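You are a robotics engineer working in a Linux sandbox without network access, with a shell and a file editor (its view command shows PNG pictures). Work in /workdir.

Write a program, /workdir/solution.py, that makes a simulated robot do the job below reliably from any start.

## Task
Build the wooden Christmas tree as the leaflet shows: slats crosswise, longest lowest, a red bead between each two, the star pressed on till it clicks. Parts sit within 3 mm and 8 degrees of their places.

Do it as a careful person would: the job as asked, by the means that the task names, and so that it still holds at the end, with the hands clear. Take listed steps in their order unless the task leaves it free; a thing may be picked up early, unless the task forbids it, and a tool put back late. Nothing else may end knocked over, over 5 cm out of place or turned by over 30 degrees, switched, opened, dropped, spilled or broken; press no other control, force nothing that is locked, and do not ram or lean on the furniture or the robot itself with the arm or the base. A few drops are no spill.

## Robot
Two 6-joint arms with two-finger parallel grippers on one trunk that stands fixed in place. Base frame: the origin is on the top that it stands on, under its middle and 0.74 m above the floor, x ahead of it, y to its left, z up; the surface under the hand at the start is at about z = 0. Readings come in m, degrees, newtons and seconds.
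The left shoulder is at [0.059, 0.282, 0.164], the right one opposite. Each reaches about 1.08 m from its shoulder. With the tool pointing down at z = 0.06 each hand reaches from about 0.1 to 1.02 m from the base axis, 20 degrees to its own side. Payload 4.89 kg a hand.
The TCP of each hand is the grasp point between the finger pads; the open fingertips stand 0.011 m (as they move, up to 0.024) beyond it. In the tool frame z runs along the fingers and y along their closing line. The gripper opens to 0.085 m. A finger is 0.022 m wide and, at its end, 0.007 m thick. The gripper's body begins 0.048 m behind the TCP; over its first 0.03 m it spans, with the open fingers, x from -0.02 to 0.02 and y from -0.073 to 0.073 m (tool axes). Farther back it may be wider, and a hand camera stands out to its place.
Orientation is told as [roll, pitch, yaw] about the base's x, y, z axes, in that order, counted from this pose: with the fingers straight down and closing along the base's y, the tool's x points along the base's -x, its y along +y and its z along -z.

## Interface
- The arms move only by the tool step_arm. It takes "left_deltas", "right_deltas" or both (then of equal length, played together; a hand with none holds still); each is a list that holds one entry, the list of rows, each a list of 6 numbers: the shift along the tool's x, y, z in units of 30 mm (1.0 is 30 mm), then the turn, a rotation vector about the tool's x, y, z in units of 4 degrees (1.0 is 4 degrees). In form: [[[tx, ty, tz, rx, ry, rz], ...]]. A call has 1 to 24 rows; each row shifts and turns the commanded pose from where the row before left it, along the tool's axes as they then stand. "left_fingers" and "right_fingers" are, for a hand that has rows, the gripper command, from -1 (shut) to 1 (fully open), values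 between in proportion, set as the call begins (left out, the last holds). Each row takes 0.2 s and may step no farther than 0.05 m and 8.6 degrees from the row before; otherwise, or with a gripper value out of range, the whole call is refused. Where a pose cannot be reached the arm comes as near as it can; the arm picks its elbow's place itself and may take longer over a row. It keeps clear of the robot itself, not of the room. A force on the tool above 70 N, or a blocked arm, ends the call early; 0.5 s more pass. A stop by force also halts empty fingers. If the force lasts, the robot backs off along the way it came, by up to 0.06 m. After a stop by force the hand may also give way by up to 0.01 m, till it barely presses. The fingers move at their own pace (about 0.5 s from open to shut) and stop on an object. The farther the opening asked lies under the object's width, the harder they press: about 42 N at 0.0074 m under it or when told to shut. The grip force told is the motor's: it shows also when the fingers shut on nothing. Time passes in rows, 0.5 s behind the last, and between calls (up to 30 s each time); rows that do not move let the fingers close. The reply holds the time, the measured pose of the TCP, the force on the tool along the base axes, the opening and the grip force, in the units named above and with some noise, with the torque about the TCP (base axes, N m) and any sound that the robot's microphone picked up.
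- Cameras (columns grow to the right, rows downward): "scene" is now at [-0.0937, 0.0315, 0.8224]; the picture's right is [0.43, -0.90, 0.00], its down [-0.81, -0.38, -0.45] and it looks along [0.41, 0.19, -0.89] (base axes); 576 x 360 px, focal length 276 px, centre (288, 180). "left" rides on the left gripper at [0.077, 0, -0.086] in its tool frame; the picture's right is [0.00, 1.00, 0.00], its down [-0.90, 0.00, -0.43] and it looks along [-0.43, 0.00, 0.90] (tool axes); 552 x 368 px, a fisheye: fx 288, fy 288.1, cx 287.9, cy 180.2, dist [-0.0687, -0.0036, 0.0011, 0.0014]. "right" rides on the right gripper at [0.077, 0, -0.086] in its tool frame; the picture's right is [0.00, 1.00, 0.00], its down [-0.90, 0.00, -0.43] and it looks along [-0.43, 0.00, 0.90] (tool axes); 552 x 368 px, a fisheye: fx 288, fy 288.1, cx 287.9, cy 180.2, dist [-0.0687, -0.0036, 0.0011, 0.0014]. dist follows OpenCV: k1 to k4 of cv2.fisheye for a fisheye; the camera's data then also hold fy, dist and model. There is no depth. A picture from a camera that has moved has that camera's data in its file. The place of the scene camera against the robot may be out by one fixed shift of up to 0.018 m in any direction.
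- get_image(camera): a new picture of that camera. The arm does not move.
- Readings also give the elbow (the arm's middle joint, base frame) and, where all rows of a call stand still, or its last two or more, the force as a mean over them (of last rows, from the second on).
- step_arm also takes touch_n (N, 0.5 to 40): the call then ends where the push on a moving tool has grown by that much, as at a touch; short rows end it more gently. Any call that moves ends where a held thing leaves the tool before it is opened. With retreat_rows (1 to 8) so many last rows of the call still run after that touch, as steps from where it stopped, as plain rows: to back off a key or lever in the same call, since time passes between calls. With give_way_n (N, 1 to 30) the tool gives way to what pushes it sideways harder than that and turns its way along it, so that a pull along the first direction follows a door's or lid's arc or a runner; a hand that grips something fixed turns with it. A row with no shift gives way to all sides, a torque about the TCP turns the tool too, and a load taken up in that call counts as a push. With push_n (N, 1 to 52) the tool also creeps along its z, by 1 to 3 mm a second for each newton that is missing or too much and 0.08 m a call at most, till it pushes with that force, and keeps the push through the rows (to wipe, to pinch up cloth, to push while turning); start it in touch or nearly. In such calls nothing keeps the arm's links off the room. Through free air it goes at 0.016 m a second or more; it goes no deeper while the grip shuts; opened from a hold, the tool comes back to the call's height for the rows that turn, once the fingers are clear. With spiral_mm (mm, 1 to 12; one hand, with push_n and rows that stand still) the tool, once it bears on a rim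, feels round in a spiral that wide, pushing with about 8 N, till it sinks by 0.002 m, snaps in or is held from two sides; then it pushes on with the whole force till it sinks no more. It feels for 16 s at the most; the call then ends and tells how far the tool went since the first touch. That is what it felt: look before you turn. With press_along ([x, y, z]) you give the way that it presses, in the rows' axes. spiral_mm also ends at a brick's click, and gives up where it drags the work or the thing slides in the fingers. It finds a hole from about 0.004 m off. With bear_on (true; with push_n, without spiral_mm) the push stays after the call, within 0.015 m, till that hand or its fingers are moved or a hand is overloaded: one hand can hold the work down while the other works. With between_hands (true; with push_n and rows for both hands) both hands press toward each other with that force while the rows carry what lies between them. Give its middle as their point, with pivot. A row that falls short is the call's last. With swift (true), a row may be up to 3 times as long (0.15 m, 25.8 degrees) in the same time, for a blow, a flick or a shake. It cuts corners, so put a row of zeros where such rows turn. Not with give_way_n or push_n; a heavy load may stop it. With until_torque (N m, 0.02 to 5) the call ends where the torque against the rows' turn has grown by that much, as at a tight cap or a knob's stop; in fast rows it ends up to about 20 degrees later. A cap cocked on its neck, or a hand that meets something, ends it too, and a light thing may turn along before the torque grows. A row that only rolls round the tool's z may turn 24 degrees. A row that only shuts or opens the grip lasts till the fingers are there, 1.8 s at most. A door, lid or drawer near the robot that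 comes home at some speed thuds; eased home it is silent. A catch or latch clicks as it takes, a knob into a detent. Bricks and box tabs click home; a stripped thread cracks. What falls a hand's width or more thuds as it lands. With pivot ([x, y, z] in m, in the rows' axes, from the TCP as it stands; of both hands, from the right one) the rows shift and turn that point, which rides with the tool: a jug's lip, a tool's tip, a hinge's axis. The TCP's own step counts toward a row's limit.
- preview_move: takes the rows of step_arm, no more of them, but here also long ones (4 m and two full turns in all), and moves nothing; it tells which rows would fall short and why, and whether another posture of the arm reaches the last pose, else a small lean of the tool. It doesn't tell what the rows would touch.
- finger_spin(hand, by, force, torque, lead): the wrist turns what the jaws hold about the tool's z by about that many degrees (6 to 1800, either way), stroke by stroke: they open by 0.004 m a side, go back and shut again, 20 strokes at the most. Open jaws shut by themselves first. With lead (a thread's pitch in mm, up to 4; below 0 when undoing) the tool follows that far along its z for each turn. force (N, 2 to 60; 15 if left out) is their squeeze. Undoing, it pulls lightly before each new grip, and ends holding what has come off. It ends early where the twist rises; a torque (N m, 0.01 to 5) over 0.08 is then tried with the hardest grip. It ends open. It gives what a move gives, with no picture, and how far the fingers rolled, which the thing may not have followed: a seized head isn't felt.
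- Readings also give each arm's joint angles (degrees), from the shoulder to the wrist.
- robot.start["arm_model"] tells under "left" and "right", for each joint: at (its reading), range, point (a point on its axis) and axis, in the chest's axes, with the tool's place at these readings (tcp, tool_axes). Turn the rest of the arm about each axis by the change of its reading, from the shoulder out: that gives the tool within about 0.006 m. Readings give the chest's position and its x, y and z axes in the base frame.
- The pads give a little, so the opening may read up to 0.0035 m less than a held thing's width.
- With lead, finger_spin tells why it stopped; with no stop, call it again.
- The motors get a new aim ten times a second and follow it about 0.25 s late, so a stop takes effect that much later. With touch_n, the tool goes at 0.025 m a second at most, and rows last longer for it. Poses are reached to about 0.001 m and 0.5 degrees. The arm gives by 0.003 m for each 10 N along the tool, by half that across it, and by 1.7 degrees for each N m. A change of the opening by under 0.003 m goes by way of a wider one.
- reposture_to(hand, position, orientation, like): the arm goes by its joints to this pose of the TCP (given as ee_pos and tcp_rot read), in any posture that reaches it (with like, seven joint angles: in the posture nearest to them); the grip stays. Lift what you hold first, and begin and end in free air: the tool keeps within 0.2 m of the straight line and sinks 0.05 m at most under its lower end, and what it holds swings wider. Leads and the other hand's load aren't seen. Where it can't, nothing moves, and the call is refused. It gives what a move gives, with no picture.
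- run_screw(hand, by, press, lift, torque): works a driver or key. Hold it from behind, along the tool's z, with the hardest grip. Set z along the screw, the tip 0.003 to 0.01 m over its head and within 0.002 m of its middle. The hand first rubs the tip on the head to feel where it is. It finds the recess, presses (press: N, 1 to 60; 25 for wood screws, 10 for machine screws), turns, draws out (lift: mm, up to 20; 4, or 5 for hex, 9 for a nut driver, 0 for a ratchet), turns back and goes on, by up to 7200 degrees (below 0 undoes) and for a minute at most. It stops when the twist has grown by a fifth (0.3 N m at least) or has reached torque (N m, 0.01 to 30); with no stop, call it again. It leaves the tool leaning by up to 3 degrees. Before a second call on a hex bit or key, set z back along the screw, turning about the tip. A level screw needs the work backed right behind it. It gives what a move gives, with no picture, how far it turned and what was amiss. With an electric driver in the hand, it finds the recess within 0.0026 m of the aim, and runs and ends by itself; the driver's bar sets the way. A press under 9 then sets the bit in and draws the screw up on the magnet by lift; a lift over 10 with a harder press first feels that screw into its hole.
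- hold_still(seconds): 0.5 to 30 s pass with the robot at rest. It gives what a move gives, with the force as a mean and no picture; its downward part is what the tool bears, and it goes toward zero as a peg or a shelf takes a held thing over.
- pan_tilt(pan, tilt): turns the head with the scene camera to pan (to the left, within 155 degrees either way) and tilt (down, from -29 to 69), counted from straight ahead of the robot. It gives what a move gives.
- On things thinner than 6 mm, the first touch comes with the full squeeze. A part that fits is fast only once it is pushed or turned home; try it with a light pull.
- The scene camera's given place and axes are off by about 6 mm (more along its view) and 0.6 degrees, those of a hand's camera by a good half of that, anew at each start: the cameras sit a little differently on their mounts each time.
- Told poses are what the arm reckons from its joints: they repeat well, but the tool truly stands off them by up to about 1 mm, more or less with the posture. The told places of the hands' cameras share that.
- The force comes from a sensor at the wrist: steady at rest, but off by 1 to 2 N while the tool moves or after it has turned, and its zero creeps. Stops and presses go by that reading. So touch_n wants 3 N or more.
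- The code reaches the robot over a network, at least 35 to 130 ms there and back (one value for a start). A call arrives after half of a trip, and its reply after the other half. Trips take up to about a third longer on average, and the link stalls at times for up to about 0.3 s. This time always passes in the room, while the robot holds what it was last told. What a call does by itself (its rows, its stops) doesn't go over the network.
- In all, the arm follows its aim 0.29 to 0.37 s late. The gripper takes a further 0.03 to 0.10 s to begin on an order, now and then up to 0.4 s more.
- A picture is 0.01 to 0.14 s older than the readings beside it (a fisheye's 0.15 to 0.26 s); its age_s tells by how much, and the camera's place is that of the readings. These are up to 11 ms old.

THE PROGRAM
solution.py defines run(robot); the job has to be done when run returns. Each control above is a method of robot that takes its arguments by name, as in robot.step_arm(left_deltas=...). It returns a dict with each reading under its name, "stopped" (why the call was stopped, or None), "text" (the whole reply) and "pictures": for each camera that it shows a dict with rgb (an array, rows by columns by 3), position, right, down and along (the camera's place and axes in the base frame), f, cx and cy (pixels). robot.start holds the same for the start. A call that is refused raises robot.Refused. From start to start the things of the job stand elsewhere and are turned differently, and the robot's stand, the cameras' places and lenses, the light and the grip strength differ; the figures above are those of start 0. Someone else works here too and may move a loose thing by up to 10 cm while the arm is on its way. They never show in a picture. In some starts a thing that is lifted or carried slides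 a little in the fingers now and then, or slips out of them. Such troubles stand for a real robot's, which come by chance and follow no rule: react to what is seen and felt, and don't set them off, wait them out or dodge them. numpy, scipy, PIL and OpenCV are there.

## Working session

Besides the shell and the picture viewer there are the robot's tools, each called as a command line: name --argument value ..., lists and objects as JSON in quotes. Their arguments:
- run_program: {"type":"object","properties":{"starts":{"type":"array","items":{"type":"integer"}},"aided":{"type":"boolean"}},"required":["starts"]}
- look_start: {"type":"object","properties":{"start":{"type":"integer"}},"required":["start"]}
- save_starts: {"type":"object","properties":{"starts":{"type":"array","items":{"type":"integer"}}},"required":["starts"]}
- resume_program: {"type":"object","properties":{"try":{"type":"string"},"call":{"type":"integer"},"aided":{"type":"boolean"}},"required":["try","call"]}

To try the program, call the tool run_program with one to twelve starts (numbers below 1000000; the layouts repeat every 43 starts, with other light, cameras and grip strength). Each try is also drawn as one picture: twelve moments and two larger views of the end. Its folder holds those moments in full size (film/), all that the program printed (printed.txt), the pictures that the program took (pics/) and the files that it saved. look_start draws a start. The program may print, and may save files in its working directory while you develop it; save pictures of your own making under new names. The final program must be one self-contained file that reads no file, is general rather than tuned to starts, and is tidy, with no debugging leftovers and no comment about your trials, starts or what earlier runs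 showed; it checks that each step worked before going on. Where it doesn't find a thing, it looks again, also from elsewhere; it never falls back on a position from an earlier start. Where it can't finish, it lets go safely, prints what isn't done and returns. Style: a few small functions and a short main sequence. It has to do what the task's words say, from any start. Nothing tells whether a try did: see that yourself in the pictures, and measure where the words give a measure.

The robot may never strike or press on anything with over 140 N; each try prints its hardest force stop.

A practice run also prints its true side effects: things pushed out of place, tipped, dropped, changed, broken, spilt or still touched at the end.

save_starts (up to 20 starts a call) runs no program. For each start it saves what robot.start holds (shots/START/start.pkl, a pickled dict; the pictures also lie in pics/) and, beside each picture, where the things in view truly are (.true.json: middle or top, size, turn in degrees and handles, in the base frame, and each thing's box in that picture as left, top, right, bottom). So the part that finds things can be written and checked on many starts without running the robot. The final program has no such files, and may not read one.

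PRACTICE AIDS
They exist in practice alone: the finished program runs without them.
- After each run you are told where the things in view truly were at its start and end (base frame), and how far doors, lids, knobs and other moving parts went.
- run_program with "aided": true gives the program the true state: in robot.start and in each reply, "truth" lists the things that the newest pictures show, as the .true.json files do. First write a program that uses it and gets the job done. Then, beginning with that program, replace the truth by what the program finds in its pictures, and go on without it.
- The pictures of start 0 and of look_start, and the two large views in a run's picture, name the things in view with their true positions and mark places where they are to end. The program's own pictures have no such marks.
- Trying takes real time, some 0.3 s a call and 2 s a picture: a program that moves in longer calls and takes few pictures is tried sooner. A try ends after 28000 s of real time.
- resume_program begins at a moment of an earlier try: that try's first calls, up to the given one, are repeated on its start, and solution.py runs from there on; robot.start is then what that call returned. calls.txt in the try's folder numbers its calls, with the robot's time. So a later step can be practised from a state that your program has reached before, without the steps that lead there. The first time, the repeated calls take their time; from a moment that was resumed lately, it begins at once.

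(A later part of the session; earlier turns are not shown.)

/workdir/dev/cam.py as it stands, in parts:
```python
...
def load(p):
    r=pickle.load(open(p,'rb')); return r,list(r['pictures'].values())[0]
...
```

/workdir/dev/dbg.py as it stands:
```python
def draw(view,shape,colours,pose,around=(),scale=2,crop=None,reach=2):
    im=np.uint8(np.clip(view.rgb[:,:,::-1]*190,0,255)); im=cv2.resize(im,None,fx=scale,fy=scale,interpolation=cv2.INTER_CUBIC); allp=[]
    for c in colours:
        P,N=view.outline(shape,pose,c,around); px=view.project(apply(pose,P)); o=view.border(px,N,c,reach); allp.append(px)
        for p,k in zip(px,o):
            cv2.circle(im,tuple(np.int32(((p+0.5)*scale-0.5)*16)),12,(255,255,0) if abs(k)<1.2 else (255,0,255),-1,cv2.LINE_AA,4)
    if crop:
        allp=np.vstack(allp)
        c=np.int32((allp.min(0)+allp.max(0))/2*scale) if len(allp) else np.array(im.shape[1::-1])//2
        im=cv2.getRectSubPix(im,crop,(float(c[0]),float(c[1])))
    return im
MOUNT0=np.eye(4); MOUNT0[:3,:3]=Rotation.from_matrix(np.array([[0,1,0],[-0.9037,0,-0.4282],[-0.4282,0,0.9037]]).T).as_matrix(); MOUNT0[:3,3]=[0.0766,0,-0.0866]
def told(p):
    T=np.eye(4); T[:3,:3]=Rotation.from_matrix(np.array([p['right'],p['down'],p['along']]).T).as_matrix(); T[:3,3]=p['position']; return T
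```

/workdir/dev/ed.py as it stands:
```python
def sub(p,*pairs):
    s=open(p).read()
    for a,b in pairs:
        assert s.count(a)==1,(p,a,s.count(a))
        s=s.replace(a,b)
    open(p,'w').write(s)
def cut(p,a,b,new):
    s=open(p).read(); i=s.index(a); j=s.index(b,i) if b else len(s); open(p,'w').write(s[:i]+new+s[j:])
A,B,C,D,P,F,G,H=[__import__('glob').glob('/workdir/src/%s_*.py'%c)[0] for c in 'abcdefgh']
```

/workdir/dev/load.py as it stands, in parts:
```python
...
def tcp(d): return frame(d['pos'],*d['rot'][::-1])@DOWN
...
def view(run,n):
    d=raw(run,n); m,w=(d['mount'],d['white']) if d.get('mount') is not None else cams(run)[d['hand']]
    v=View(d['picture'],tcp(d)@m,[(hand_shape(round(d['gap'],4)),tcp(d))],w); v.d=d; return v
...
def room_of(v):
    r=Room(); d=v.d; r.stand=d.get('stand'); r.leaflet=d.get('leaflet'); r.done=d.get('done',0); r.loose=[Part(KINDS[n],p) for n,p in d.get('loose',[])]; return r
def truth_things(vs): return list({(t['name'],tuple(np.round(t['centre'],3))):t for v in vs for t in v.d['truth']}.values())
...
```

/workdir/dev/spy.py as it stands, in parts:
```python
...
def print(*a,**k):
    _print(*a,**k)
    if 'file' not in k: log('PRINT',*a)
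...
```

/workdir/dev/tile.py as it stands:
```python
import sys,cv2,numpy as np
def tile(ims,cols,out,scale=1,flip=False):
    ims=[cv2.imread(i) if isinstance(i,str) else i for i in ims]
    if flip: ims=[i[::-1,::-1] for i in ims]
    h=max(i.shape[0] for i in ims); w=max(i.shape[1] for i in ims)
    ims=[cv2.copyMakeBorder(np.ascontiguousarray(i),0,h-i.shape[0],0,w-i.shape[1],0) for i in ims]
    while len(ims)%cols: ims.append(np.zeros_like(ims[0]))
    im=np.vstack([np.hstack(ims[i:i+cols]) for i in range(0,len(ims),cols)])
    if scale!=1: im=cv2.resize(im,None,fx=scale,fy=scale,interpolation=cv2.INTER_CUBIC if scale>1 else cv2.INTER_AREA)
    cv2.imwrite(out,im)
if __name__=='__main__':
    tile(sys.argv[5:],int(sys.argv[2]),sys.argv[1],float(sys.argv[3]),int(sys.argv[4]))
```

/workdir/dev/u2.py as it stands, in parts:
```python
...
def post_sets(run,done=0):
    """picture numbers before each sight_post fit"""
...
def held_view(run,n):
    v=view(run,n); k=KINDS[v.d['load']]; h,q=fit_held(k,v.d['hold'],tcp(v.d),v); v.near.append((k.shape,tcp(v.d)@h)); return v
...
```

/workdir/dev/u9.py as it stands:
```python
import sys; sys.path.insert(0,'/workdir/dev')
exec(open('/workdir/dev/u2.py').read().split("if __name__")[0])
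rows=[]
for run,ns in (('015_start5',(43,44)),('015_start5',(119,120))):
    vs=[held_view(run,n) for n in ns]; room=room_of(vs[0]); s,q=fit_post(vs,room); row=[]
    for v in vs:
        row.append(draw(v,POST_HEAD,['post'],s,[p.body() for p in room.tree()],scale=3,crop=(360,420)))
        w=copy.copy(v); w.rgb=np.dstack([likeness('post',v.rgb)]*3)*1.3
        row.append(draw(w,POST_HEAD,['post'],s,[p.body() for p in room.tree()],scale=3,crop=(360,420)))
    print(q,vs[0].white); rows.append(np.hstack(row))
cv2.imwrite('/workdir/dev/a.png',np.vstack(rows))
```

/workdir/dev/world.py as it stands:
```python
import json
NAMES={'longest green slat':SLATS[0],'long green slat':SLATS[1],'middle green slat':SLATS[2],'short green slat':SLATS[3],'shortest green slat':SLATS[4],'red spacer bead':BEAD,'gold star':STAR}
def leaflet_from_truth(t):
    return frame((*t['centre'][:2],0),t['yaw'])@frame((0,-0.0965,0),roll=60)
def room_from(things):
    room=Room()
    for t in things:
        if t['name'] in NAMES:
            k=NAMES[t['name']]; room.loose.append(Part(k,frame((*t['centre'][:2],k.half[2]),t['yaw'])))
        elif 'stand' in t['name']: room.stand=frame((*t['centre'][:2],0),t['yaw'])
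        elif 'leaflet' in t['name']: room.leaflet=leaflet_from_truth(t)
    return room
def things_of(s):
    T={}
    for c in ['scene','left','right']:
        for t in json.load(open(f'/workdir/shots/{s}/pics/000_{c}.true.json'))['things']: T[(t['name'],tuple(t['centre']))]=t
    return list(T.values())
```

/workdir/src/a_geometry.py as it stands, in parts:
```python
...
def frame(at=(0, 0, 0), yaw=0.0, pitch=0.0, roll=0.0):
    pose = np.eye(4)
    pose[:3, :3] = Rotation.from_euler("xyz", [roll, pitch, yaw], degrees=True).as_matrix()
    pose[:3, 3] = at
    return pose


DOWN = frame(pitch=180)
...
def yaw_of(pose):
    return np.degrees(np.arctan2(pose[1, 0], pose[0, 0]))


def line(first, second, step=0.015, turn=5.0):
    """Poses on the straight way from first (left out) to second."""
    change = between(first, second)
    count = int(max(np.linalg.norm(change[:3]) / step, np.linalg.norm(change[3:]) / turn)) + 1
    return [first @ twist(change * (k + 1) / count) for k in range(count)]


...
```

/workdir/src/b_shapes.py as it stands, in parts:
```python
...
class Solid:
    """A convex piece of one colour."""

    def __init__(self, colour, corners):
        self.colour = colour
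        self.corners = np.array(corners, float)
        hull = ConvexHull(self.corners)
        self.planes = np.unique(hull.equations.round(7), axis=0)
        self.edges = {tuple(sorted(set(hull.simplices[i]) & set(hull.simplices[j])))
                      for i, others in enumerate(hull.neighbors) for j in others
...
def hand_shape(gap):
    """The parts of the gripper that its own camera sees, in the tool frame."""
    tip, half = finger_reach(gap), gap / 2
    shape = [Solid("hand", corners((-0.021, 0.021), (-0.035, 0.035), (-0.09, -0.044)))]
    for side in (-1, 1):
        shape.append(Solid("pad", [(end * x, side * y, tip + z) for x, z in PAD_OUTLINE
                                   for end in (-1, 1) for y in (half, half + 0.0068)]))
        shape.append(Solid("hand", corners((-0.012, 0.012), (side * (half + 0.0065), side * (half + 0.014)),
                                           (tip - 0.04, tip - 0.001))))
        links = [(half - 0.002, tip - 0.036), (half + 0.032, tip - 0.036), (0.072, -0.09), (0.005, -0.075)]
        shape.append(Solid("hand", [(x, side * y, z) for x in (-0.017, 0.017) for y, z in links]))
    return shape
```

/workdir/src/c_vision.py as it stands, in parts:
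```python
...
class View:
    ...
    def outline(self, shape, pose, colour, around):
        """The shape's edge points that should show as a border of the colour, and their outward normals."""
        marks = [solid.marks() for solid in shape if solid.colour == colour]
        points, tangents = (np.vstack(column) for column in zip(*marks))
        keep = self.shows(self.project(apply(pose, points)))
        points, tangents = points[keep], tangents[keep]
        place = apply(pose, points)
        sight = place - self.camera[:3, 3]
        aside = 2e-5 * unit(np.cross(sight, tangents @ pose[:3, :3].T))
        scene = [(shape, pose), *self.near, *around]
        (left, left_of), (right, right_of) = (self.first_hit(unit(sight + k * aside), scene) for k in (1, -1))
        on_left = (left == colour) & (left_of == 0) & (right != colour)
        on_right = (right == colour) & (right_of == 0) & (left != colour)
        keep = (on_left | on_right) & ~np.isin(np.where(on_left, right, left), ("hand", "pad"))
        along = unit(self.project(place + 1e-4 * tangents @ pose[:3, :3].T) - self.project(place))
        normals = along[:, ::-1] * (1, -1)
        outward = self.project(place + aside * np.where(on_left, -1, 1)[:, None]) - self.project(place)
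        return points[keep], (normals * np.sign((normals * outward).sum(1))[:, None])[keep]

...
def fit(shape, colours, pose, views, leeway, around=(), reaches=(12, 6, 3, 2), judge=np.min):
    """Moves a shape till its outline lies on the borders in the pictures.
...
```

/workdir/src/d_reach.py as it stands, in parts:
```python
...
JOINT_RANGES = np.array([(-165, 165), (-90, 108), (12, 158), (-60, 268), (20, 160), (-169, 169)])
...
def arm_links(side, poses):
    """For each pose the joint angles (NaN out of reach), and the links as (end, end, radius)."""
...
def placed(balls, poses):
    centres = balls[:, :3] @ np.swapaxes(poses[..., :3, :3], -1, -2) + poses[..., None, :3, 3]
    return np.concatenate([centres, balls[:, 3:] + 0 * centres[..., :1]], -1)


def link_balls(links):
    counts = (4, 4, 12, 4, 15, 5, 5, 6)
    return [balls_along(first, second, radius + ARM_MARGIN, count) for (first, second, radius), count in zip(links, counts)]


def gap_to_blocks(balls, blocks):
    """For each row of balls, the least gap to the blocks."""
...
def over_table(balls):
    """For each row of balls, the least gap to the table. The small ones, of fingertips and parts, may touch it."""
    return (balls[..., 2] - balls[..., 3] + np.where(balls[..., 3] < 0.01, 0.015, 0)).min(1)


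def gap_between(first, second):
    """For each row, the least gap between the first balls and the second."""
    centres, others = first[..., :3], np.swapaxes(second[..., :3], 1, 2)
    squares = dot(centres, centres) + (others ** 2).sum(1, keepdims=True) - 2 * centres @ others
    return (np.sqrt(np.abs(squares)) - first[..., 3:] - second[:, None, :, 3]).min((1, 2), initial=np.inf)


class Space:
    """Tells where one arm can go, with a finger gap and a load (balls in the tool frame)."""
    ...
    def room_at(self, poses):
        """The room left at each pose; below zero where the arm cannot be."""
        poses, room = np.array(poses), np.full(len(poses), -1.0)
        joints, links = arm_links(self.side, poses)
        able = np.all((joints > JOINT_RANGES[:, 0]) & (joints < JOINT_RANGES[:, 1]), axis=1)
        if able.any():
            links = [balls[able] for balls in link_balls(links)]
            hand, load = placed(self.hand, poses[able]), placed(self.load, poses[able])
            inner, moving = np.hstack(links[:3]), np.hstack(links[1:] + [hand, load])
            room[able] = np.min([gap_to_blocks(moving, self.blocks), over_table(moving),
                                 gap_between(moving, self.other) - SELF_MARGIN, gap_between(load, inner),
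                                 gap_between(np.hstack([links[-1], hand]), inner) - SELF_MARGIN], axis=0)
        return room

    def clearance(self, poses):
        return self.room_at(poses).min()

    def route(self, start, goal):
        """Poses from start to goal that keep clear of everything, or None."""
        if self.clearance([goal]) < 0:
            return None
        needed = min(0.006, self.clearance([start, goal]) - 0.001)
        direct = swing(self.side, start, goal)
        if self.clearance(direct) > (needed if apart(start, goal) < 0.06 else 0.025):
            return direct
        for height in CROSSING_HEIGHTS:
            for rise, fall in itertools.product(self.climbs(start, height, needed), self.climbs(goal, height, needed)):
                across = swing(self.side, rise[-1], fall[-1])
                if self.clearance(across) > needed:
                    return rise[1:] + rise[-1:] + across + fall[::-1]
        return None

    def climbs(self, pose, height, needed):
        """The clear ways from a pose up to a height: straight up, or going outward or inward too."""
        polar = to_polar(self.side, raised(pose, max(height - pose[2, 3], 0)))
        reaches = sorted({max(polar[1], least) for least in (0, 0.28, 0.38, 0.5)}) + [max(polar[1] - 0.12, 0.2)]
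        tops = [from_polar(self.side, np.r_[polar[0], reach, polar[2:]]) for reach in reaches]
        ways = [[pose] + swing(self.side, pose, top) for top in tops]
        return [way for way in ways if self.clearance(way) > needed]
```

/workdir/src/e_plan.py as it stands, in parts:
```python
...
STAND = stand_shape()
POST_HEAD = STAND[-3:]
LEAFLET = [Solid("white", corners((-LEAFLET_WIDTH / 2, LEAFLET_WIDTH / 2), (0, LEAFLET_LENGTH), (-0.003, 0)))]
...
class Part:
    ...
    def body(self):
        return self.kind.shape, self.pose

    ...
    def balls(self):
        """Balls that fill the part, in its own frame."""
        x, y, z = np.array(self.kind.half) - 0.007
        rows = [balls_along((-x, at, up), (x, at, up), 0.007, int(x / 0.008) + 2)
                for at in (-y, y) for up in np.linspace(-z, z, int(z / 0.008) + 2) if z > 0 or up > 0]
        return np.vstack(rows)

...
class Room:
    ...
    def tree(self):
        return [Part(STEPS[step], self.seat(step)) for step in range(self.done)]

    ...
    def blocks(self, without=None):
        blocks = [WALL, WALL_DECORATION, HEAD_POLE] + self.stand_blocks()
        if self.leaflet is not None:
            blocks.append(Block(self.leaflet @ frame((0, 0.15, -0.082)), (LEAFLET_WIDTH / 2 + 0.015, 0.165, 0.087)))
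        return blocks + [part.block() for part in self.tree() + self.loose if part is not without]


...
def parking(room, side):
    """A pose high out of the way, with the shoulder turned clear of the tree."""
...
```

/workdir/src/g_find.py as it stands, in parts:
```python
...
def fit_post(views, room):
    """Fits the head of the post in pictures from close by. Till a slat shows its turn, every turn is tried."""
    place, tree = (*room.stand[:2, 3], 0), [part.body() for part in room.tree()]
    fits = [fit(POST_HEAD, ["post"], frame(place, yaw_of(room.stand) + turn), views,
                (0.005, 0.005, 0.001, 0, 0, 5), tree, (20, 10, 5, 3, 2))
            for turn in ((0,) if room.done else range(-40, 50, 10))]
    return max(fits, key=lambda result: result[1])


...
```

View /workdir/dev/a.png

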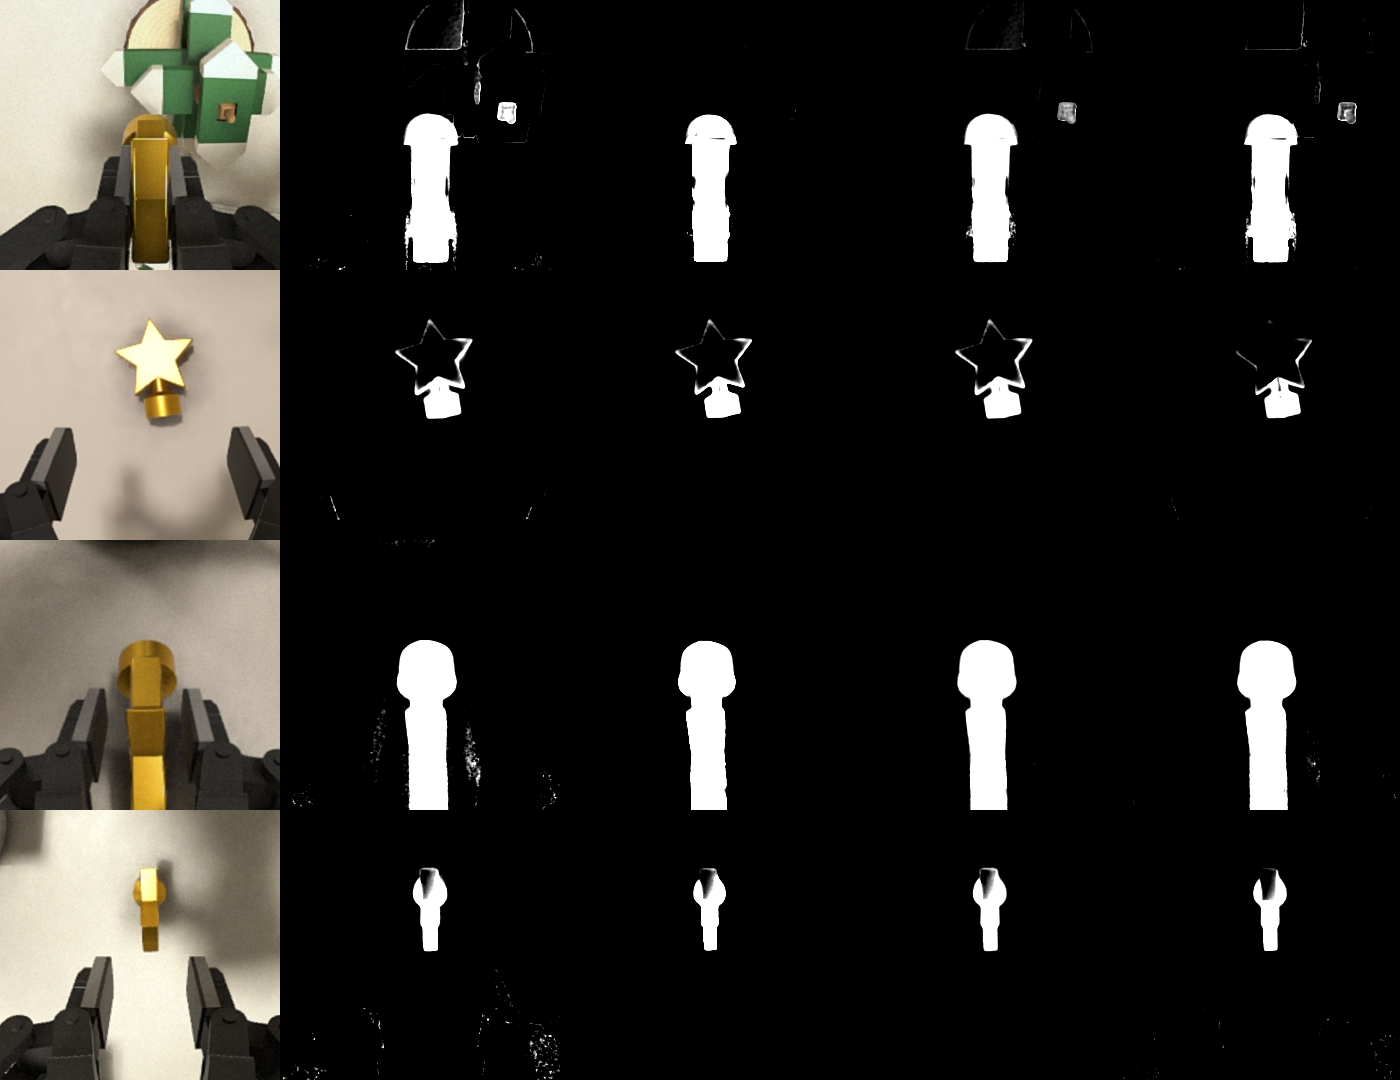

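```bash
cd /workdir && export OMP_NUM_THREADS=1 && sed -i "s/vs\[0\].white/vs[0].d['white']/" dev/u9.py && python dev/u9.py
```

```text
0.20944119089864846 [155. 146. 130.]
0.14505304781548686 [155. 146. 130.]
```

View /workdir/dev/a.png

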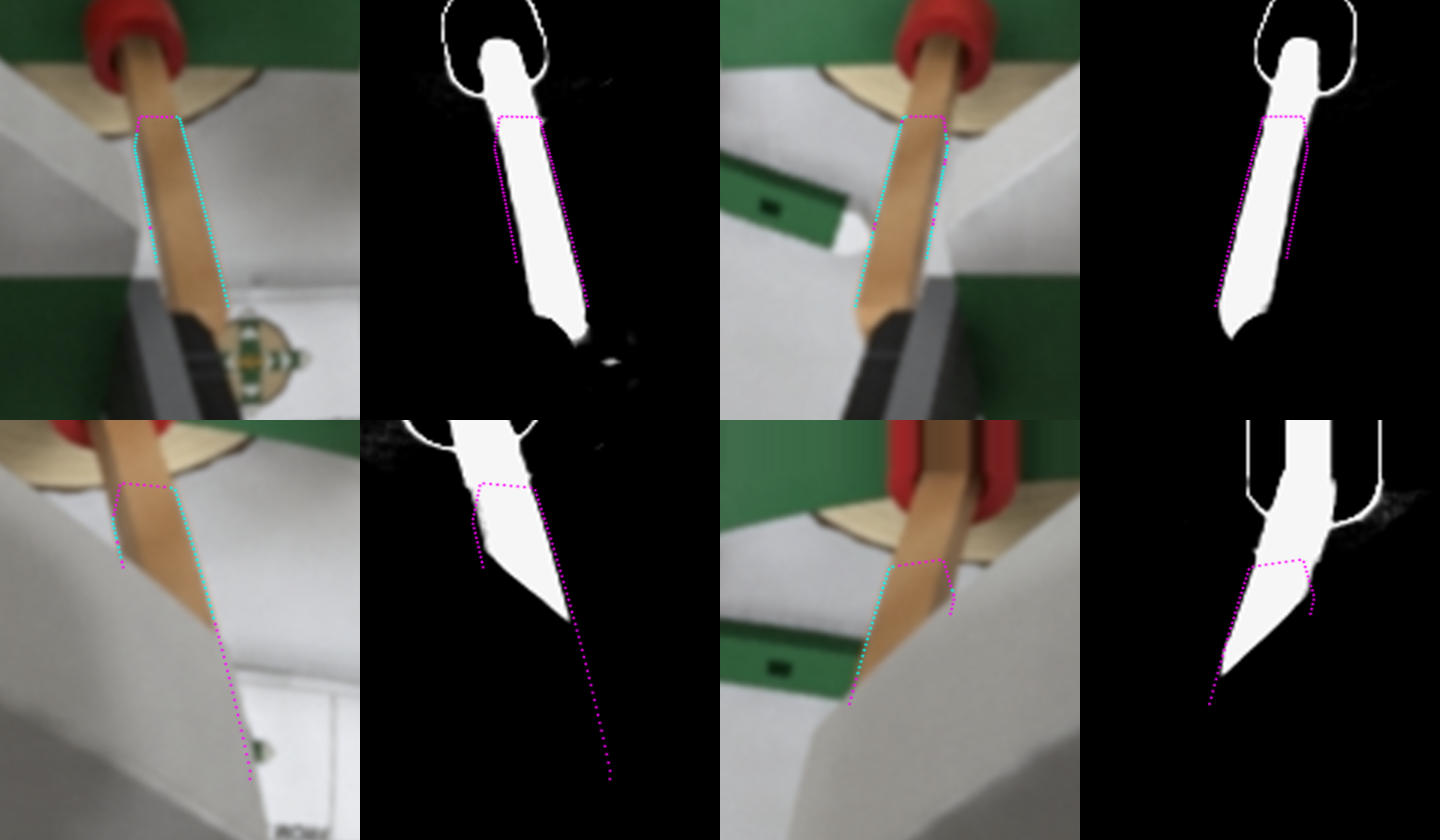

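```bash
cd /workdir && export OMP_NUM_THREADS=1 && python - <<'EOF'
import sys; sys.path.insert(0,'/workdir/dev')
from ed import *
s=open(B).read().replace('Solid("hand",','Solid("vague",'); open(B,'w').write(s)
sub(B,('"""A convex piece of one colour."""','"""A convex piece of one colour. Borders against a "vague" one are not relied on."""'))
sub(C,('("hand", "pad")','("vague", "pad")'))
sub(P,('POST_HEAD = STAND[-3:]','POST_HEAD = [Solid("vague", STAND[3].corners), *STAND[4:]]'))
EOF
cat > dev/u10.py <<'EOF'
import sys; sys.path.insert(0,'/workdir/dev')
exec(open('/workdir/dev/u2.py').read().split("if __name__")[0])
runs=sorted(os.path.basename(d) for d in glob.glob('/workdir/runs/0*') if os.path.basename(d)[:3] in('009','015'))[int(sys.argv[1])::2]
res=[]
for run in runs:
  for done in range(1,10):
    for ns in post_sets(run,done):
        vs=[held_view(run,n) for n in ns]; T=[t for t in truth_things(vs) if 'stand' in t['name']]
        if not T: continue
        T=T[0]; room=room_of(vs[0]); tree=[p.body() for p in room.tree()]; row=[run,done,ns[0],len(ns)]
        st=frame((*room.stand[:2,3],0),yaw_of(room.stand))
        for shape in (STAND[-3:],POST_HEAD):
            s,q=fit(shape,['post'],st,vs,(0.005,0.005,0.001,0,0,5),tree,(20,10,5,3,2),judge=lambda f:f)
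            row+=[np.zeros(4)+q,(s[:2,3]-T['centre'][:2])*1000,(yaw_of(s)-T['yaw']+45)%90-45]
        row.append([len(v.outline(POST_HEAD,room.stand,'post',())[0]) for v in vs]); res.append(row)
pickle.dump(res,open(f'/tmp/r{sys.argv[1]}.pkl','wb'))
EOF
(python dev/u10.py 0 & python dev/u10.py 1; wait); python - <<'EOF'
import pickle,numpy as np
np.set_printoptions(suppress=True,precision=2,linewidth=200)
R=sum([pickle.load(open(f'/tmp/r{k}.pkl','rb')) for k in(0,1)],[])
print(len(R))
for k in (4,7):
    q=np.array([r[k] for r in R]); e=np.array([r[k+1] for r in R]); y=np.array([r[k+2] for r in R])
    print('q5%',np.percentile(q,5,axis=0),'min',q.min(0),'err rms',np.sqrt((e**2).mean(0)),'max',np.abs(e).max(0),'yaw rms',y.std(),np.abs(y).max())
for r in R:
    if r[7].min()<0.5: print(*r[:4],r[4],r[5],'|',r[7],r[8],round(r[9]),r[10])
EOF
```

```text
204
q5% [0.63 0.63 0.21 0.66] min [0.47 0.43 0.1  0.47] err rms [0.78 0.57] max [2.2  2.66] yaw rms 1.353533829002823 5.138773378016225
q5% [0.66 0.71 0.59 0.7 ] min [0.5  0.52 0.   0.5 ] err rms [0.78 0.56] max [2.1  2.63] yaw rms 1.3425982987214444 5.043057949354306
015_start5 2 114 2 [0.5  0.46 0.15 0.47] [1.37 0.58] | [0.53 0.54 0.   0.51] [1.41 0.63] 2 [61, 32]
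015_start5 2 119 2 [0.51 0.47 0.15 0.49] [1.77 0.63] | [0.57 0.58 0.01 0.56] [1.75 0.6 ] 2 [61, 33]
015_start5 2 124 2 [0.53 0.49 0.14 0.5 ] [1.62 0.78] | [0.58 0.6  0.   0.56] [1.58 0.77] 2 [63, 36]
015_start5 2 129 2 [0.55 0.5  0.14 0.53] [1.99 0.23] | [0.6  0.61 0.   0.59] [1.98 0.24] 2 [63, 36]
015_start5 2 143 2 [0.5  0.45 0.11 0.5 ] [1.58 0.51] | [0.54 0.53 0.   0.56] [1.6  0.48] -1 [36, 66]
015_start5 2 148 2 [0.48 0.45 0.1  0.47] [1.37 0.27] | [0.51 0.52 0.   0.54] [1.39 0.27] 0 [35, 64]
015_start5 2 153 2 [0.47 0.43 0.13 0.47] [2.07 0.68] | [0.5  0.52 0.   0.5 ] [2.1  0.64] -1 [34, 63]
```

```bash
cd /workdir && python - <<'EOF'
import sys; sys.path.insert(0,'/workdir/dev')
from ed import *
sub(G,('''(0.005, 0.005, 0.001, 0, 0, 5), tree, (20, 10, 5, 3, 2))''','''(0.005, 0.005, 0.001, 0, 0, 5), tree, (20, 10, 5, 3, 2), judge=lambda found: found[:2].min())'''))
EOF
for x in "1 something" "4 not.where" "3 not.where" "3 does.not.sit" "13 does.not.sit"; do set -- $x; echo "== $x"; grep -m1 -B9 -A0 "PRINT.*$2" runs/015_start$1/log.txt | cut -c1-230; done
```

```text
== 1 something
  #17 picture v006 survey
SURVEY 8s stand [338.8 148.7] 73 leaflet [500.5 466.5] bead [319. -76.  10.] 0; bead [244. -83.  10.] 0; bead [486.  32.  10.] 0; bead [222.  -2.  10.] 0; star [ 363. -219.   40.] 109; longest slat [420. 402.   6.] 88; short slat 
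STEP 0 longest slat left  open 47 polar [ -4.2 367.4  73.2  92.7 -30.    0. ] grip [-22.    0.   21.1]
  #18 47s l _step_arm n=24 fingers=0.11 p[458.9 339.7 181.9] r[  0 -20  66] F[-0.2 -1.  -0.1] g47.4  
  #19 49s l _step_arm n=8 fingers=0.11 p[418.  325.3 122.4] r[  0 -30  88] F[-0.4 -1.2 -0.8] g47.4  
  #20 picture v007 sight_part
     FIT lying longest slat [-1.1 -2.6  0.   0.   0.   0.2] q0.90 ERR [-1.  -1.1 -0.5] yaw -0.4 tilt 0.0/0
  #21 54s l _step_arm n=22 touch_n=6 p[422.4 375.1  36.8] r[  0 -30  89] F[0.8 0.6 0.5] g47.7  22 (left hand): TOUCH now lies on the row's line, as far along as the tool got 
  #22 56s l _step_arm n=8  p[420.1 319.5 132. ] r[  0 -30  89] F[-0.9 -0.1 -0.7] g47.4  
PRINT Setback: something was in the way to the longest slat.
== 4 not.where
  #165 455s r _step_arm n=10  p[359.2 140.2 276.5] r[  0 -40  54] F[-0.2 -0.1 -1.1] g44.0  
STEP 4 middle slat left  open 47 polar [  35.8  276.9   91.3 -148.6  -20.     0. ] grip [22.   0.  21.1]
  #166 460s r _step_arm n=24  p[ 486.1 -198.2  658.7] r[  0 -55  12] F[ 1.1 -0.6 -1.8] g44.0  
  #167 463s r _step_arm n=7  p[ 470.1 -286.3  772.3] r[  0 -60   0] F[ 1.5 -0.3 -2.2] g44.0  
  #168 468s l _step_arm n=24 fingers=0.11 p[408.2 269.5 376.4] r[  0 -36 -68] F[-0.6 -1.2  0.8] g46.9  
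  #169 472s l _step_arm n=16 fingers=0.11 p[345.1 431.7 132.3] r[   0  -20 -113] F[0.3 0.5 0.7] g46.9  
  #170 picture v048 sight_part
     FIT lying middle slat [0. 0. 0. 0. 0. 0.] q0.00 ERR [-67.6 -56.2  -0.2] yaw 1.2 tilt 0.0/0
     FIT lying longest slat [5.1 2.2 0.  0.  0.  1.1] q0.96 ERR [ 41.1 319.6 -66.5] yaw 15.1 tilt 0.0/0
PRINT Setback: the middle slat is not where it was.
== 3 not.where
  #41 110s r _step_arm n=4 fingers=0.035 p[281.6 -21.  137.1] r[  0 -40  45] F[-0.2  2.3 -1.9] g44.5  
  #42 picture v012 sight_part
     FIT lying bead [0.4 0.9 0.  0.  0.  0. ] q0.86 ERR [ 0.4  0.2 -0.5] yaw 0.0 tilt 0.0/0
  #43 116s r _step_arm n=23 touch_n=6 p[281.9 -21.2  26.4] r[  0 -40  45] F[ 0.3  0.2 -0.8] g44.5  
  #44 picture v013 sight_part
     FIT lying bead [-2.2  4.   0.   0.   0.   0. ] q0.00 ERR [-70.7   0.2  -0.5] yaw 0.0 tilt 0.0/0
     FIT lying bead [-0.9  0.9  0.   0.   0.   0. ] q0.00 ERR [-32.9 -34.1  -0.5] yaw 0.0 tilt 0.0/0
     FIT lying bead [-3.   0.   0.9 -0.   0.4  0. ] q0.23 ERR [-71.5  15.3   5.5] yaw 0.0 tilt 90.0/0
  #45 118s r _step_arm n=8  p[281.8 -21.  135.6] r[  0 -40  45] F[ 0.1  0.2 -0.3] g44.5  
PRINT Setback: the bead is not where it was.
== 3 does.not.sit
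  #279 picture v080 sight_part
     FIT lying middle slat [-1.  0.  0.  0.  0. -0.] q0.83 ERR [-1.2 -1.  -0.5] yaw -0.1 tilt 0.0/0
  #280 761s l _step_arm n=1 touch_n=6 p[272.8 437.8  27.2] r[   0  -30 -114] F[0.5 0.3 0. ] g47.3  
  #281 763s l _step_arm n=3 fingers=-1 p[272.9 437.8  27.2] r[   0  -30 -114] F[0.5 0.3 0.1] g36.1  
  #282 764s l _step_arm n=5  p[272.6 437.2  93.2] r[   0  -30 -114] F[-0.2 -0.4 -1.4] g36.1  
  #283 770s l _step_arm n=24  p[420.2 246.2 319.6] r[  0 -30 -67] F[0.3 0.  0.6] g36.1  {'the left upper arm leant on something, up to 8 N': ''}
  #284 775s l _step_arm n=22  p[375.6 107.4 276.8] r[  0 -30 -10] F[ 1.3 -1.9  1.6] g36.1  
  #285 picture v081 sight_load
     FIT held [ 1.3  0.  -3.8 -0.  -5.1 -0. ] q0.01 ERR [ 2.1 -0.1 -0.1] yaw -0.2 tilt 5.3/45
PRINT Setback: the middle slat does not sit in the fingers as it should.
== 13 does.not.sit
  #362 934s r _step_arm n=9  p[273.  217.9 268.9] r[  1  72 -18] F[1.9 0.6 0.4] g30.3  
  #363 picture v096 sight_load
     FIT held [ 0.   0.9 -0.5  0.1  0.  -0. ] q0.44 ERR [ 0.4  0.2 -0.8] yaw 0.0 tilt 0.3/177
  #364 936s r _step_arm n=2  p[263.3 189.7 269.9] r[  1  72 -18] F[ 1.2  1.  -0.2] g30.3  
  #365 picture v097 sight_load
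     FIT held [-0.  -0.   0.1  0.6 -0.  -0. ] q0.50 ERR [-0.3 -0.   0.1] yaw 0.0 tilt 0.7/177
  #366 937s r _step_arm n=2  p[254.8 160.8 268.7] r[ -1  72 -19] F[ 1.3  0.6 -0.2] g30.3  
  #367 picture v098 sight_load
     FIT held [ 0.   0.1 -0.1  0.3 -0.   0. ] q0.35 ERR [ 0.3 -0.1 -1. ] yaw 0.0 tilt 0.9/177
PRINT Setback: the bead does not sit in the fingers as it should.
```

```bash
cd /workdir && export OMP_NUM_THREADS=1 && grep -h "leant" runs/0*/log.txt | cut -c1-220; grep -l "leant" runs/0*/log.txt; grep -m2 "SURVEY" runs/015_start1/log.txt | grep -o "longest slat[^;]*"; cat > dev/u11.py <<'EOF'
import sys; sys.path.insert(0,'/workdir/dev')
exec(open('/workdir/dev/load.py').read())
run='015_start3'; v=view(run,81); room=room_of(v); hold=v.d['hold']; part=[p for p in room.loose if p.kind.name==v.d['load']][0]
start=frame((.2726,.4372,.0932),-114,-30)@DOWN; goal=tcp(v.d)
sp=Space(1,room.blocks(part),parking(room,-1),0.036,placed(part.balls(),hold)); way=[start]+sp.route(start,goal)
P=np.array(way); j,links=arm_links(1,P); L=link_balls(links); load=placed(sp.load,P); hand=placed(sp.hand,P)
for k,p in enumerate(way[:20]): print(k,(p[:3,3]*1000).round(),j[k].round(),'load-links',[round(1000*gap_between(load[k:k+1],l[k:k+1])[0]) for l in L[:4]],'hand',round(1000*gap_between(hand[k:k+1],np.hstack(L[:3])[k:k+1])[0]),'links-blocks',[round(1000*gap_to_blocks(l[k:k+1],sp.blocks)[0]) for l in L[1:4]])
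EOF
python dev/u11.py
```

```text
  #157 426s r _step_arm n=23 touch_n=6 p[372.  294.9  40.8] r[  0 -40  62] F[-0.8  0.8  0.1] g47.2  {'the right forearm leant on something, up to 6 N': ''}
  #372 926s r _step_arm n=23 touch_n=6 p[524.2  11.9  47.9] r[   0   60 -137] F[-0.4  0.4 -0.9] g44.9  23 (right hand): the arm was blocked (forearm on something outside); the commanded pose is now the measured one {'the
  #283 770s l _step_arm n=24  p[420.2 246.2 319.6] r[  0 -30 -67] F[0.3 0.  0.6] g36.1  {'the left upper arm leant on something, up to 8 N': ''}
runs/013_start19/log.txt
runs/015_start3/log.txt
longest slat [420. 402.   6.] 88
longest slat [461. 357.   6.] 93
0 [273. 437.  93.] [ -53.  -23.  144.   92.   84. -169.] load-links [102, 32, 46, 461] hand 64 links-blocks [114, 107, 99]
1 [273. 437. 126.] [ -53.  -26.  140.   85.   84. -169.] load-links [102, 6, 21, 433] hand 59 links-blocks [114, 85, 78]
2 [273. 437. 158.] [ -53.  -28.  136.   79.   84. -169.] load-links [102, -13, 3, 406] hand 50 links-blocks [114, 70, 63]
3 [273. 437. 190.] [ -53.  -30.  132.   73.   84. -169.] load-links [103, -19, -2, 381] hand 50 links-blocks [114, 61, 53]
4 [273. 437. 223.] [ -53.  -31.  128.   68.   84. -169.] load-links [103, -7, 8, 356] hand 57 links-blocks [114, 55, 47]
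5 [273. 437. 255.] [ -53.  -31.  123.   63.   84. -169.] load-links [109, 15, 24, 332] hand 72 links-blocks [114, 53, 44]
6 [273. 437. 288.] [ -53.  -31.  118.   58.   84. -169.] load-links [121, 42, 41, 309] hand 92 links-blocks [114, 53, 45]
7 [273. 437. 320.] [ -53.  -31.  114.   53.   84. -169.] load-links [136, 71, 56, 287] hand 115 links-blocks [114, 55, 47]
8 [273. 437. 320.] [ -53.  -31.  114.   53.   84. -169.] load-links [136, 71, 56, 287] hand 115 links-blocks [114, 55, 47]
9 [285. 425. 320.] [ -51.  -31.  114.   54.   81. -164.] load-links [153, 76, 66, 293] hand 116 links-blocks [112, 55, 46]
10 [297. 412. 320.] [ -48.  -30.  114.   55.   79. -159.] load-links [170, 84, 80, 301] hand 119 links-blocks [111, 56, 46]
11 [309. 400. 320.] [ -46.  -30.  114.   57.   76. -154.] load-links [186, 95, 96, 311] hand 124 links-blocks [111, 57, 47]
12 [320. 388. 320.] [ -43.  -30.  114.   58.   74. -149.] load-links [200, 108, 114, 324] hand 130 links-blocks [111, 60, 48]
13 [331. 375. 320.] [ -41.  -30.  114.   60.   71. -144.] load-links [213, 122, 133, 338] hand 137 links-blocks [111, 63, 51]
14 [342. 363. 320.] [ -38.  -30.  115.   63.   69. -139.] load-links [224, 138, 152, 353] hand 146 links-blocks [112, 68, 55]
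15 [352. 351. 320.] [ -36.  -30.  115.   65.   67. -133.] load-links [232, 154, 170, 369] hand 155 links-blocks [113, 73, 60]
16 [362. 339. 320.] [ -34.  -30.  116.   68.   65. -128.] load-links [239, 169, 187, 387] hand 165 links-blocks [115, 79, 66]
17 [371. 327. 320.] [ -31.  -30.  116.   71.   64. -122.] load-links [245, 184, 202, 405] hand 176 links-blocks [118, 86, 72]
18 [380. 315. 320.] [ -29.  -30.  117.   75.   63. -116.] load-links [251, 197, 213, 423] hand 187 links-blocks [121, 94, 80]
19 [388. 303. 320.] [ -26.  -30.  118.   78.   62. -110.] load-links [258, 208, 223, 440] hand 199 links-blocks [124, 102, 88]
```

```bash
cd /workdir && python - <<'EOF'
import pickle
s=pickle.load(open('shots/0/start.pkl','rb'))
for h in('left','right'):
    m=s['arm_model'][h]; print(h,[j['range'] for j in (m['joints'] if 'joints' in m else m)] if not isinstance(m,dict) or 'joints' in m else m)
EOF
grep -c "no clear way\|stopped on its way" runs/01[2-5]*/log.txt | grep -v ":0"; grep -B14 -A3 "forearm leant on something, up to 6" runs/013_start19/log.txt | cut -c1-220
```

```text
left {'at': [0.47, -4.19, 0.0, 105.07, 100.82, 89.96, 0.52], 'range': [[-170.0, 170.0], [-95.0, 112.0], [0.0, 0.0], [2.0, 164.0], [-66.0, 273.0], [-170.0, 170.0], [-175.0, 175.0]], 'point': [[0.06, 0.42, 0.0], [0.0589, 0.282, 0.0], [0.0589, 0.282, 0.0], [0.0289, 0.4133, 0.4239], [0.4138, 0.4101, 0.3499], [0.4128, 0.2831, 0.3499], [0.5127, 0.2822, 0.2498]], 'axis': [[0.0, 0.0, -1.0], [0.0082, 1.0, 0.0], [0.0, 0.0, 0.0], [0.0082, 1.0, 0.0], [-0.0082, -1.0, 0.0], [1.0, -0.0082, -0.0011], [0.0011, 0.0007, 1.0]], 'slides': [False, False, False, False, False, False, False], 'tcp': [0.5125, 0.2821, 0.1077], 'tool_axes': [[-1.0, -0.0009, 0.0011], [-0.0009, 1.0, -0.0007], [-0.0011, -0.0007, -1.0]]}
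right {'at': [0.53, -4.1, 0.0, 104.99, 100.76, 89.97, 0.59], 'range': [[-170.0, 170.0], [-95.0, 112.0], [0.0, 0.0], [2.0, 164.0], [-66.0, 273.0], [-170.0, 170.0], [-175.0, 175.0]], 'point': [[0.06, -0.42, 0.0], [0.0587, -0.282, 0.0], [0.0587, -0.282, 0.0], [0.0295, -0.4133, 0.4239], [0.4145, -0.4097, 0.3499], [0.4133, -0.2827, 0.3499], [0.5131, -0.2818, 0.2497]], 'axis': [[0.0, 0.0, 1.0], [-0.0092, 1.0, 0.0], [0.0, 0.0, 0.0], [-0.0092, 1.0, 0.0], [0.0092, -1.0, 0.0], [-1.0, -0.0092, 0.0021], [-0.0021, 0.0005, -1.0]], 'slides': [False, False, False, False, False, False, False], 'tcp': [0.5128, -0.2817, 0.1077], 'tool_axes': [[-1.0, 0.0011, 0.0021], [0.0011, 1.0, 0.0005], [-0.0021, 0.0005, -1.0]]}
runs/012_start15/log.txt:1
runs/013_start10/log.txt:1
  #148 picture v043 survey
  #149 369s l _step_arm n=24  p[447.2 333.4 230.7] r[ 0 41 30] F[-2.2 -2.7  5.2] g85.1  
  #150 371s l _step_arm n=5  p[513.5 256.5 259.7] r[ 0 55 55] F[-2.4 -1.8  5.6] g85.1  
  #151 picture v044 survey
     FIT sits [-2.  -0.3  4.1 -0.1 -1.7 -0.3] q0.07 ERR [   5.3 -242.7   90.6] yaw 27.3 tilt 1.7/0
SURVEY 64s stand [387.   76.2] 0 leaflet [495.6 304.2] bead [ 405. -155.   10.] 0; bead [246.   0.  10.] 0; bead [360. -56.  10.] 0; short slat [ 465. -157.    6.] 89; star [ 216. -236.   40.] 93; shortest slat [ 448. -3
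TRUTH long slat [382. 317.  20.] y-118 t0; bead [248.   2.  11.] y-115 t0; middle slat [377. 316.   7.] y85 t0; bead [361. -56.  11.] y-82 t0; short slat [ 466. -158.    7.] y-90 t0; bead [ 407. -155.   11.] y64 t0; shor
STEP 2 long slat right  open 47 polar [ 55.1 609.2  61.7   7.6 -40.    0. ] grip [-22.   -0.   20.3]
  #152 406s l _step_arm n=24  p[468.1 340.7 471.2] r[  0 -16  21] F[-2.5 -1.8  1.5] g85.1  
  #153 410s l _step_arm n=15  p[469.9 285.6 772.7] r[  0 -60   0] F[-2.9 -1.8  0.4] g85.1  
  #154 416s r _step_arm n=24 fingers=0.11 p[464.   34.6 485.6] r[  0 -47  40] F[-0.6  1.1  0.7] g47.2  
  #155 420s r _step_arm n=20 fingers=0.11 p[337.7 232.8 124.9] r[  0 -40  62] F[ 0.5 -0.9  0.7] g47.2  
  #156 picture v045 sight_part
     FIT lying long slat [ 1.4 -1.5  0.   0.   0.  -0.1] q0.83 ERR [-0.5 -2.1 -0. ] yaw 0.7 tilt 0.0/0
  #157 426s r _step_arm n=23 touch_n=6 p[372.  294.9  40.8] r[  0 -40  62] F[-0.8  0.8  0.1] g47.2  {'the right forearm leant on something, up to 6 N': ''}
  #158 picture v046 sight_part
     FIT lying long slat [ 0.1  0.6  0.   0.   0.  -0.3] q0.55 ERR [-1.  -1.7 -0. ] yaw 0.3 tilt 0.0/0
  #159 427s r _step_arm n=1 touch_n=6 p[371.9 296.   40.8] r[  0 -40  62] F[ 0.7  0.2 -0.5] g47.2  
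--
  #362 896s l _step_arm n=12 touch_n=4 p[385.3  93.8 194.7] r[  0 -20 -93] F[-0.2 -0.3  0.8] g36.0  9 (left hand): TOUCH now lies on the row's line, as far along as the tool got 
     LOWERED True [ 0.1 -1.1 -0.3]
  #363 897s l _step_arm n=3 fingers=0.11 p[385.3  94.7 194.9] r[  0 -20 -93] F[0.  0.5 0.1] g47.2  
  #364 picture v102 mount
     FIT sits [-1.2 -0.1  0.   0.1 -0.1 -0.2] q0.93 ERR [-0.5 -0.9  0.9] yaw 0.1 tilt 0.2/0
  #365 899s l _step_arm n=6  p[384.8  95.1 276.8] r[  0 -20 -93] F[ 0.6  0.  -1. ] g47.2  
STEP 7 bead right  open 44 polar [  22.4  402.9  -15.5 -154.8   60.     0. ] grip [  0.   11.  -17.4]
  #366 905s l _step_arm n=24  p[472.8 244.3 713.7] r[  0 -55 -10] F[ 2.6  2.1 -4.2] g47.2  
  #367 906s l _step_arm n=3  p[469.7 286.5 772.7] r[  0 -60   0] F[ 3.2  2.4 -4.9] g47.2  
  #368 912s r _step_arm n=24 fingers=0.035 p[ 331.1 -242.3  436.8] r[  0  -3 -63] F[-2.4  7.4  0.6] g44.6  
  #369 917s r _step_arm n=24 fingers=0.035 p[521.5  12.8 320.9] r[   0   60 -132] F[-6.7  7.2  3.3] g44.9  
  #370 919s r _step_arm n=7 fingers=0.035 p[522.6  13.2 137.9] r[   0   60 -132] F[-7.   7.6  3.4] g44.6  
  #371 picture v103 sight_part
     FIT lying bead [-1.7  0.   0.8  0.  -4.8 -0. ] q0.79 ERR [-0.7 -1.6  1.5] yaw 0.0 tilt 90.0/90
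  #372 926s r _step_arm n=23 touch_n=6 p[524.2  11.9  47.9] r[   0   60 -137] F[-0.4  0.4 -0.9] g44.9  23 (right hand): the arm was blocked (forearm on something outside); the commanded pose is now the measured one {'the
  #373 928s r _step_arm n=8  p[523.2  10.6 158. ] r[   0   60 -138] F[ 0.1  0.  -1. ] g44.9  {'hardest press of base, trunk or arm so far': '67 N', 'stops so far': 1}
PRINT Setback: something was in the way to the bead.
  #374 933s r _step_arm n=24  p[ 333.4 -111.5  352.1] r[  0  29 -52] F[ 2.9 -1.  -2.1] g44.9  {'hardest press of base, trunk or arm so far': '67 N', 'stops so far': 1}
```

```bash
cd /workdir && export OMP_NUM_THREADS=1 && cat > dev/u12.py <<'EOF'
import sys; sys.path.insert(0,'/workdir/dev')
exec(open('/workdir/dev/load.py').read())
run='013_start19'
for n,a,b in ((45,((.3377,.2328,.1249),62,-40),((.372,.2949,.0408),62,-40)),(103,((.5226,.0132,.1379),-132,60),((.5242,.0119,.0479),-137,60))):
    v=view(run,n); room=room_of(v); P=np.array(line(frame(*a)@DOWN,frame(*b)@DOWN,0.03)); j,links=arm_links(-1,P); L=link_balls(links)
    print('stand',room.stand[:2,3],'done',room.done)
    for k in range(len(P)):
        print(j[k].round(),'forearm',(links[4][0][k]*1000).round(),(links[4][1][k]*1000).round(),'knee',(links[5][0][k]*1000).round(),(links[5][1][k]*1000).round())
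    for i in (3,4,5,6):
        print(i,'table',round(1000*over_table(L[i]).min()),[round(1000*gap_to_blocks(L[i],[b]).min()) for b in room.blocks()])
EOF
python dev/u12.py; ls runs/013_start19/film | head -20; sed -n '150,160p' runs/013_start19/calls.txt | cut -c1-200
```

```text
stand [0.39 0.08] done 2
[ 55.  32. 108. 179.  85.  -6.] forearm [ 185. -232.  524.] [337.   9. 189.] knee [348. -37. 225.] [234.  44. 225.]
[ 55.  36. 105. 181.  85.  -6.] forearm [ 198. -212.  508.] [345.  24. 168.] knee [358. -21. 204.] [243.  60. 204.]
[ 55.  40. 102. 181.  85.  -5.] forearm [ 211. -193.  490.] [354.  40. 146.] knee [367.  -5. 183.] [252.  75. 183.]
[ 55.  44.  99. 182.  86.  -5.] forearm [ 222. -175.  472.] [363.  55. 125.] knee [376.  10. 162.] [261.  91. 162.]
3 table 409 [467, 342, 25, 417, 434, 326, 322, 485, 386, 405, 424, 410, 419, 456, 331, 452, 551, 529]
4 table 77 [324, 288, 177, 33, 14, -24, -19, 133, -2, -19, 175, 105, 93, 156, 204, 301, 160, 142]
5 table 114 [311, 273, 136, 70, 59, 4, 10, 151, 35, 28, 159, 108, 102, 147, 203, 281, 176, 157]
6 table 98 [384, 362, 117, 70, 104, 62, 68, 234, 23, 84, 247, 92, 156, 250, 221, 368, 174, 154]
stand [0.38 0.09] done 7
[ 23.  32. 129. 219.  69. 168.] forearm [ 266. -326.  524.] [ 387. -257.  107.] knee [ 387. -296.  152.] [ 333. -167.  152.]
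[ 23.  36. 129. 223.  71. 169.] forearm [ 286. -314.  508.] [ 383. -255.   83.] knee [ 386. -293.  129.] [ 331. -164.  129.]
[ 24.  40. 129. 227.  73. 170.] forearm [ 306. -303.  490.] [ 379. -253.   60.] knee [ 385. -290.  106.] [ 329. -162.  106.]
[ 25.  44. 128. 230.  74. 171.] forearm [ 324. -292.  471.] [ 376. -251.   37.] knee [ 385. -286.   83.] [ 327. -159.   83.]
3 table 408 [356, 231, 171, 406, 420, 307, 303, 449, 395, 390, 337, 363, 339, 336, 295, 478, 332, 404]
4 table -11 [300, 228, 317, 205, 274, 282, 285, 327, 271, 274, 192, 277, 277, 280, 235, 257, 89, 3]
5 table 35 [300, 285, 260, 125, 190, 196, 200, 275, 181, 187, 102, 188, 185, 192, 143, 224, 57, 26]
6 table 14 [303, 226, 247, 118, 176, 160, 163, 255, 168, 164, 79, 155, 151, 150, 101, 207, 44, 117]
00_0s.png
01_69s.png
02_129s.png
03_212s.png
04_338s.png
05_562s.png
06_778s.png
07_1037s.png
08_1285s.png
09_1643s.png
10_2037s.png
11_2465s.png
150 370.8 s step_arm
151 370.9 s get_image
152 406.3 s step_arm
153 410.0 s step_arm
154 415.7 s step_arm
155 420.3 s step_arm
156 420.4 s get_image
157 425.7 s step_arm
158 425.7 s get_image
159 426.6 s step_arm
160 428.1 s step_arm
```

```bash
cd /workdir && export OMP_NUM_THREADS=1 && python - <<'EOF'
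import sys; sys.path.insert(0,'/workdir/dev')
from ed import *
sub(D,('''        able = np.all((joints > JOINT_RANGES[:, 0]) & (joints < JOINT_RANGES[:, 1]), axis=1)
''','''        strain = np.maximum(JOINT_RANGES[:, 0] - joints, joints - JOINT_RANGES[:, 1]).max(1)
        able = strain < 7
'''),
('''            room[able] = np.min([gap_to_blocks(moving, self.blocks), over_table(moving),
''','''            room[able] = np.min([np.where(strain > 0, -0.001 * strain, np.inf)[able],
                                 gap_to_blocks(moving, self.blocks), over_table(moving),
'''),
('''"""The room left at each pose; below zero where the arm cannot be."""''','''"""The room left at each pose; below zero where the arm cannot be, or is close to a joint's stop."""'''),
('needed = min(0.006, self.clearance([start, goal]) - 0.001)','needed = np.clip(self.clearance([start, goal]) - 0.001, -0.008, 0.006)'),
('if self.clearance(way) > needed]','if self.clearance(way[1:]) > needed]'))
EOF
python dev/u11.py | head -12; grep -n "at_first" src/e_plan.py
```

```text
0 [273. 437.  93.] [ -53.  -23.  144.   92.   84. -169.] load-links [102, 32, 46, 461] hand 64 links-blocks [114, 107, 99]
1 [282. 449. 122.] [ -53.  -23.  139.   87.   84. -169.] load-links [107, 20, 34, 442] hand 75 links-blocks [114, 106, 99]
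2 [291. 462. 150.] [ -53.  -22.  135.   83.   84. -169.] load-links [114, 17, 32, 424] hand 81 links-blocks [114, 109, 101]
3 [300. 474. 178.] [ -53.  -21.  130.   79.   84. -169.] load-links [121, 26, 40, 407] hand 94 links-blocks [114, 114, 107]
4 [309. 486. 207.] [ -53.  -20.  125.   75.   84. -169.] load-links [129, 43, 56, 390] hand 112 links-blocks [114, 121, 114]
5 [318. 498. 235.] [ -53.  -19.  120.   71.   84. -169.] load-links [140, 65, 78, 373] hand 133 links-blocks [114, 131, 123]
6 [327. 510. 263.] [ -53.  -17.  114.   68.   84. -169.] load-links [155, 91, 101, 356] hand 156 links-blocks [114, 141, 135]
7 [336. 522. 292.] [ -53.  -16.  109.   64.   84. -169.] load-links [174, 119, 122, 339] hand 182 links-blocks [114, 141, 147]
8 [345. 535. 320.] [ -53.  -13.  103.   60.   84. -169.] load-links [195, 147, 140, 322] hand 206 links-blocks [114, 141, 161]
9 [345. 535. 320.] [ -53.  -13.  103.   60.   84. -169.] load-links [195, 147, 140, 322] hand 206 links-blocks [114, 141, 161]
10 [358. 517. 320.] [ -51.  -14.  104.   61.   81. -164.] load-links [208, 151, 147, 326] hand 206 links-blocks [113, 140, 154]
11 [371. 500. 320.] [ -49.  -14.  104.   62.   79. -160.] load-links [222, 157, 155, 332] hand 208 links-blocks [111, 139, 148]
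247:        at_first = min(laden.clearance([grip]) - 0.001, 0)
251:            if self.bare.clearance(way) > margin and laden.clearance(way) > at_first and laden.clearance([ready]) > 0:
```

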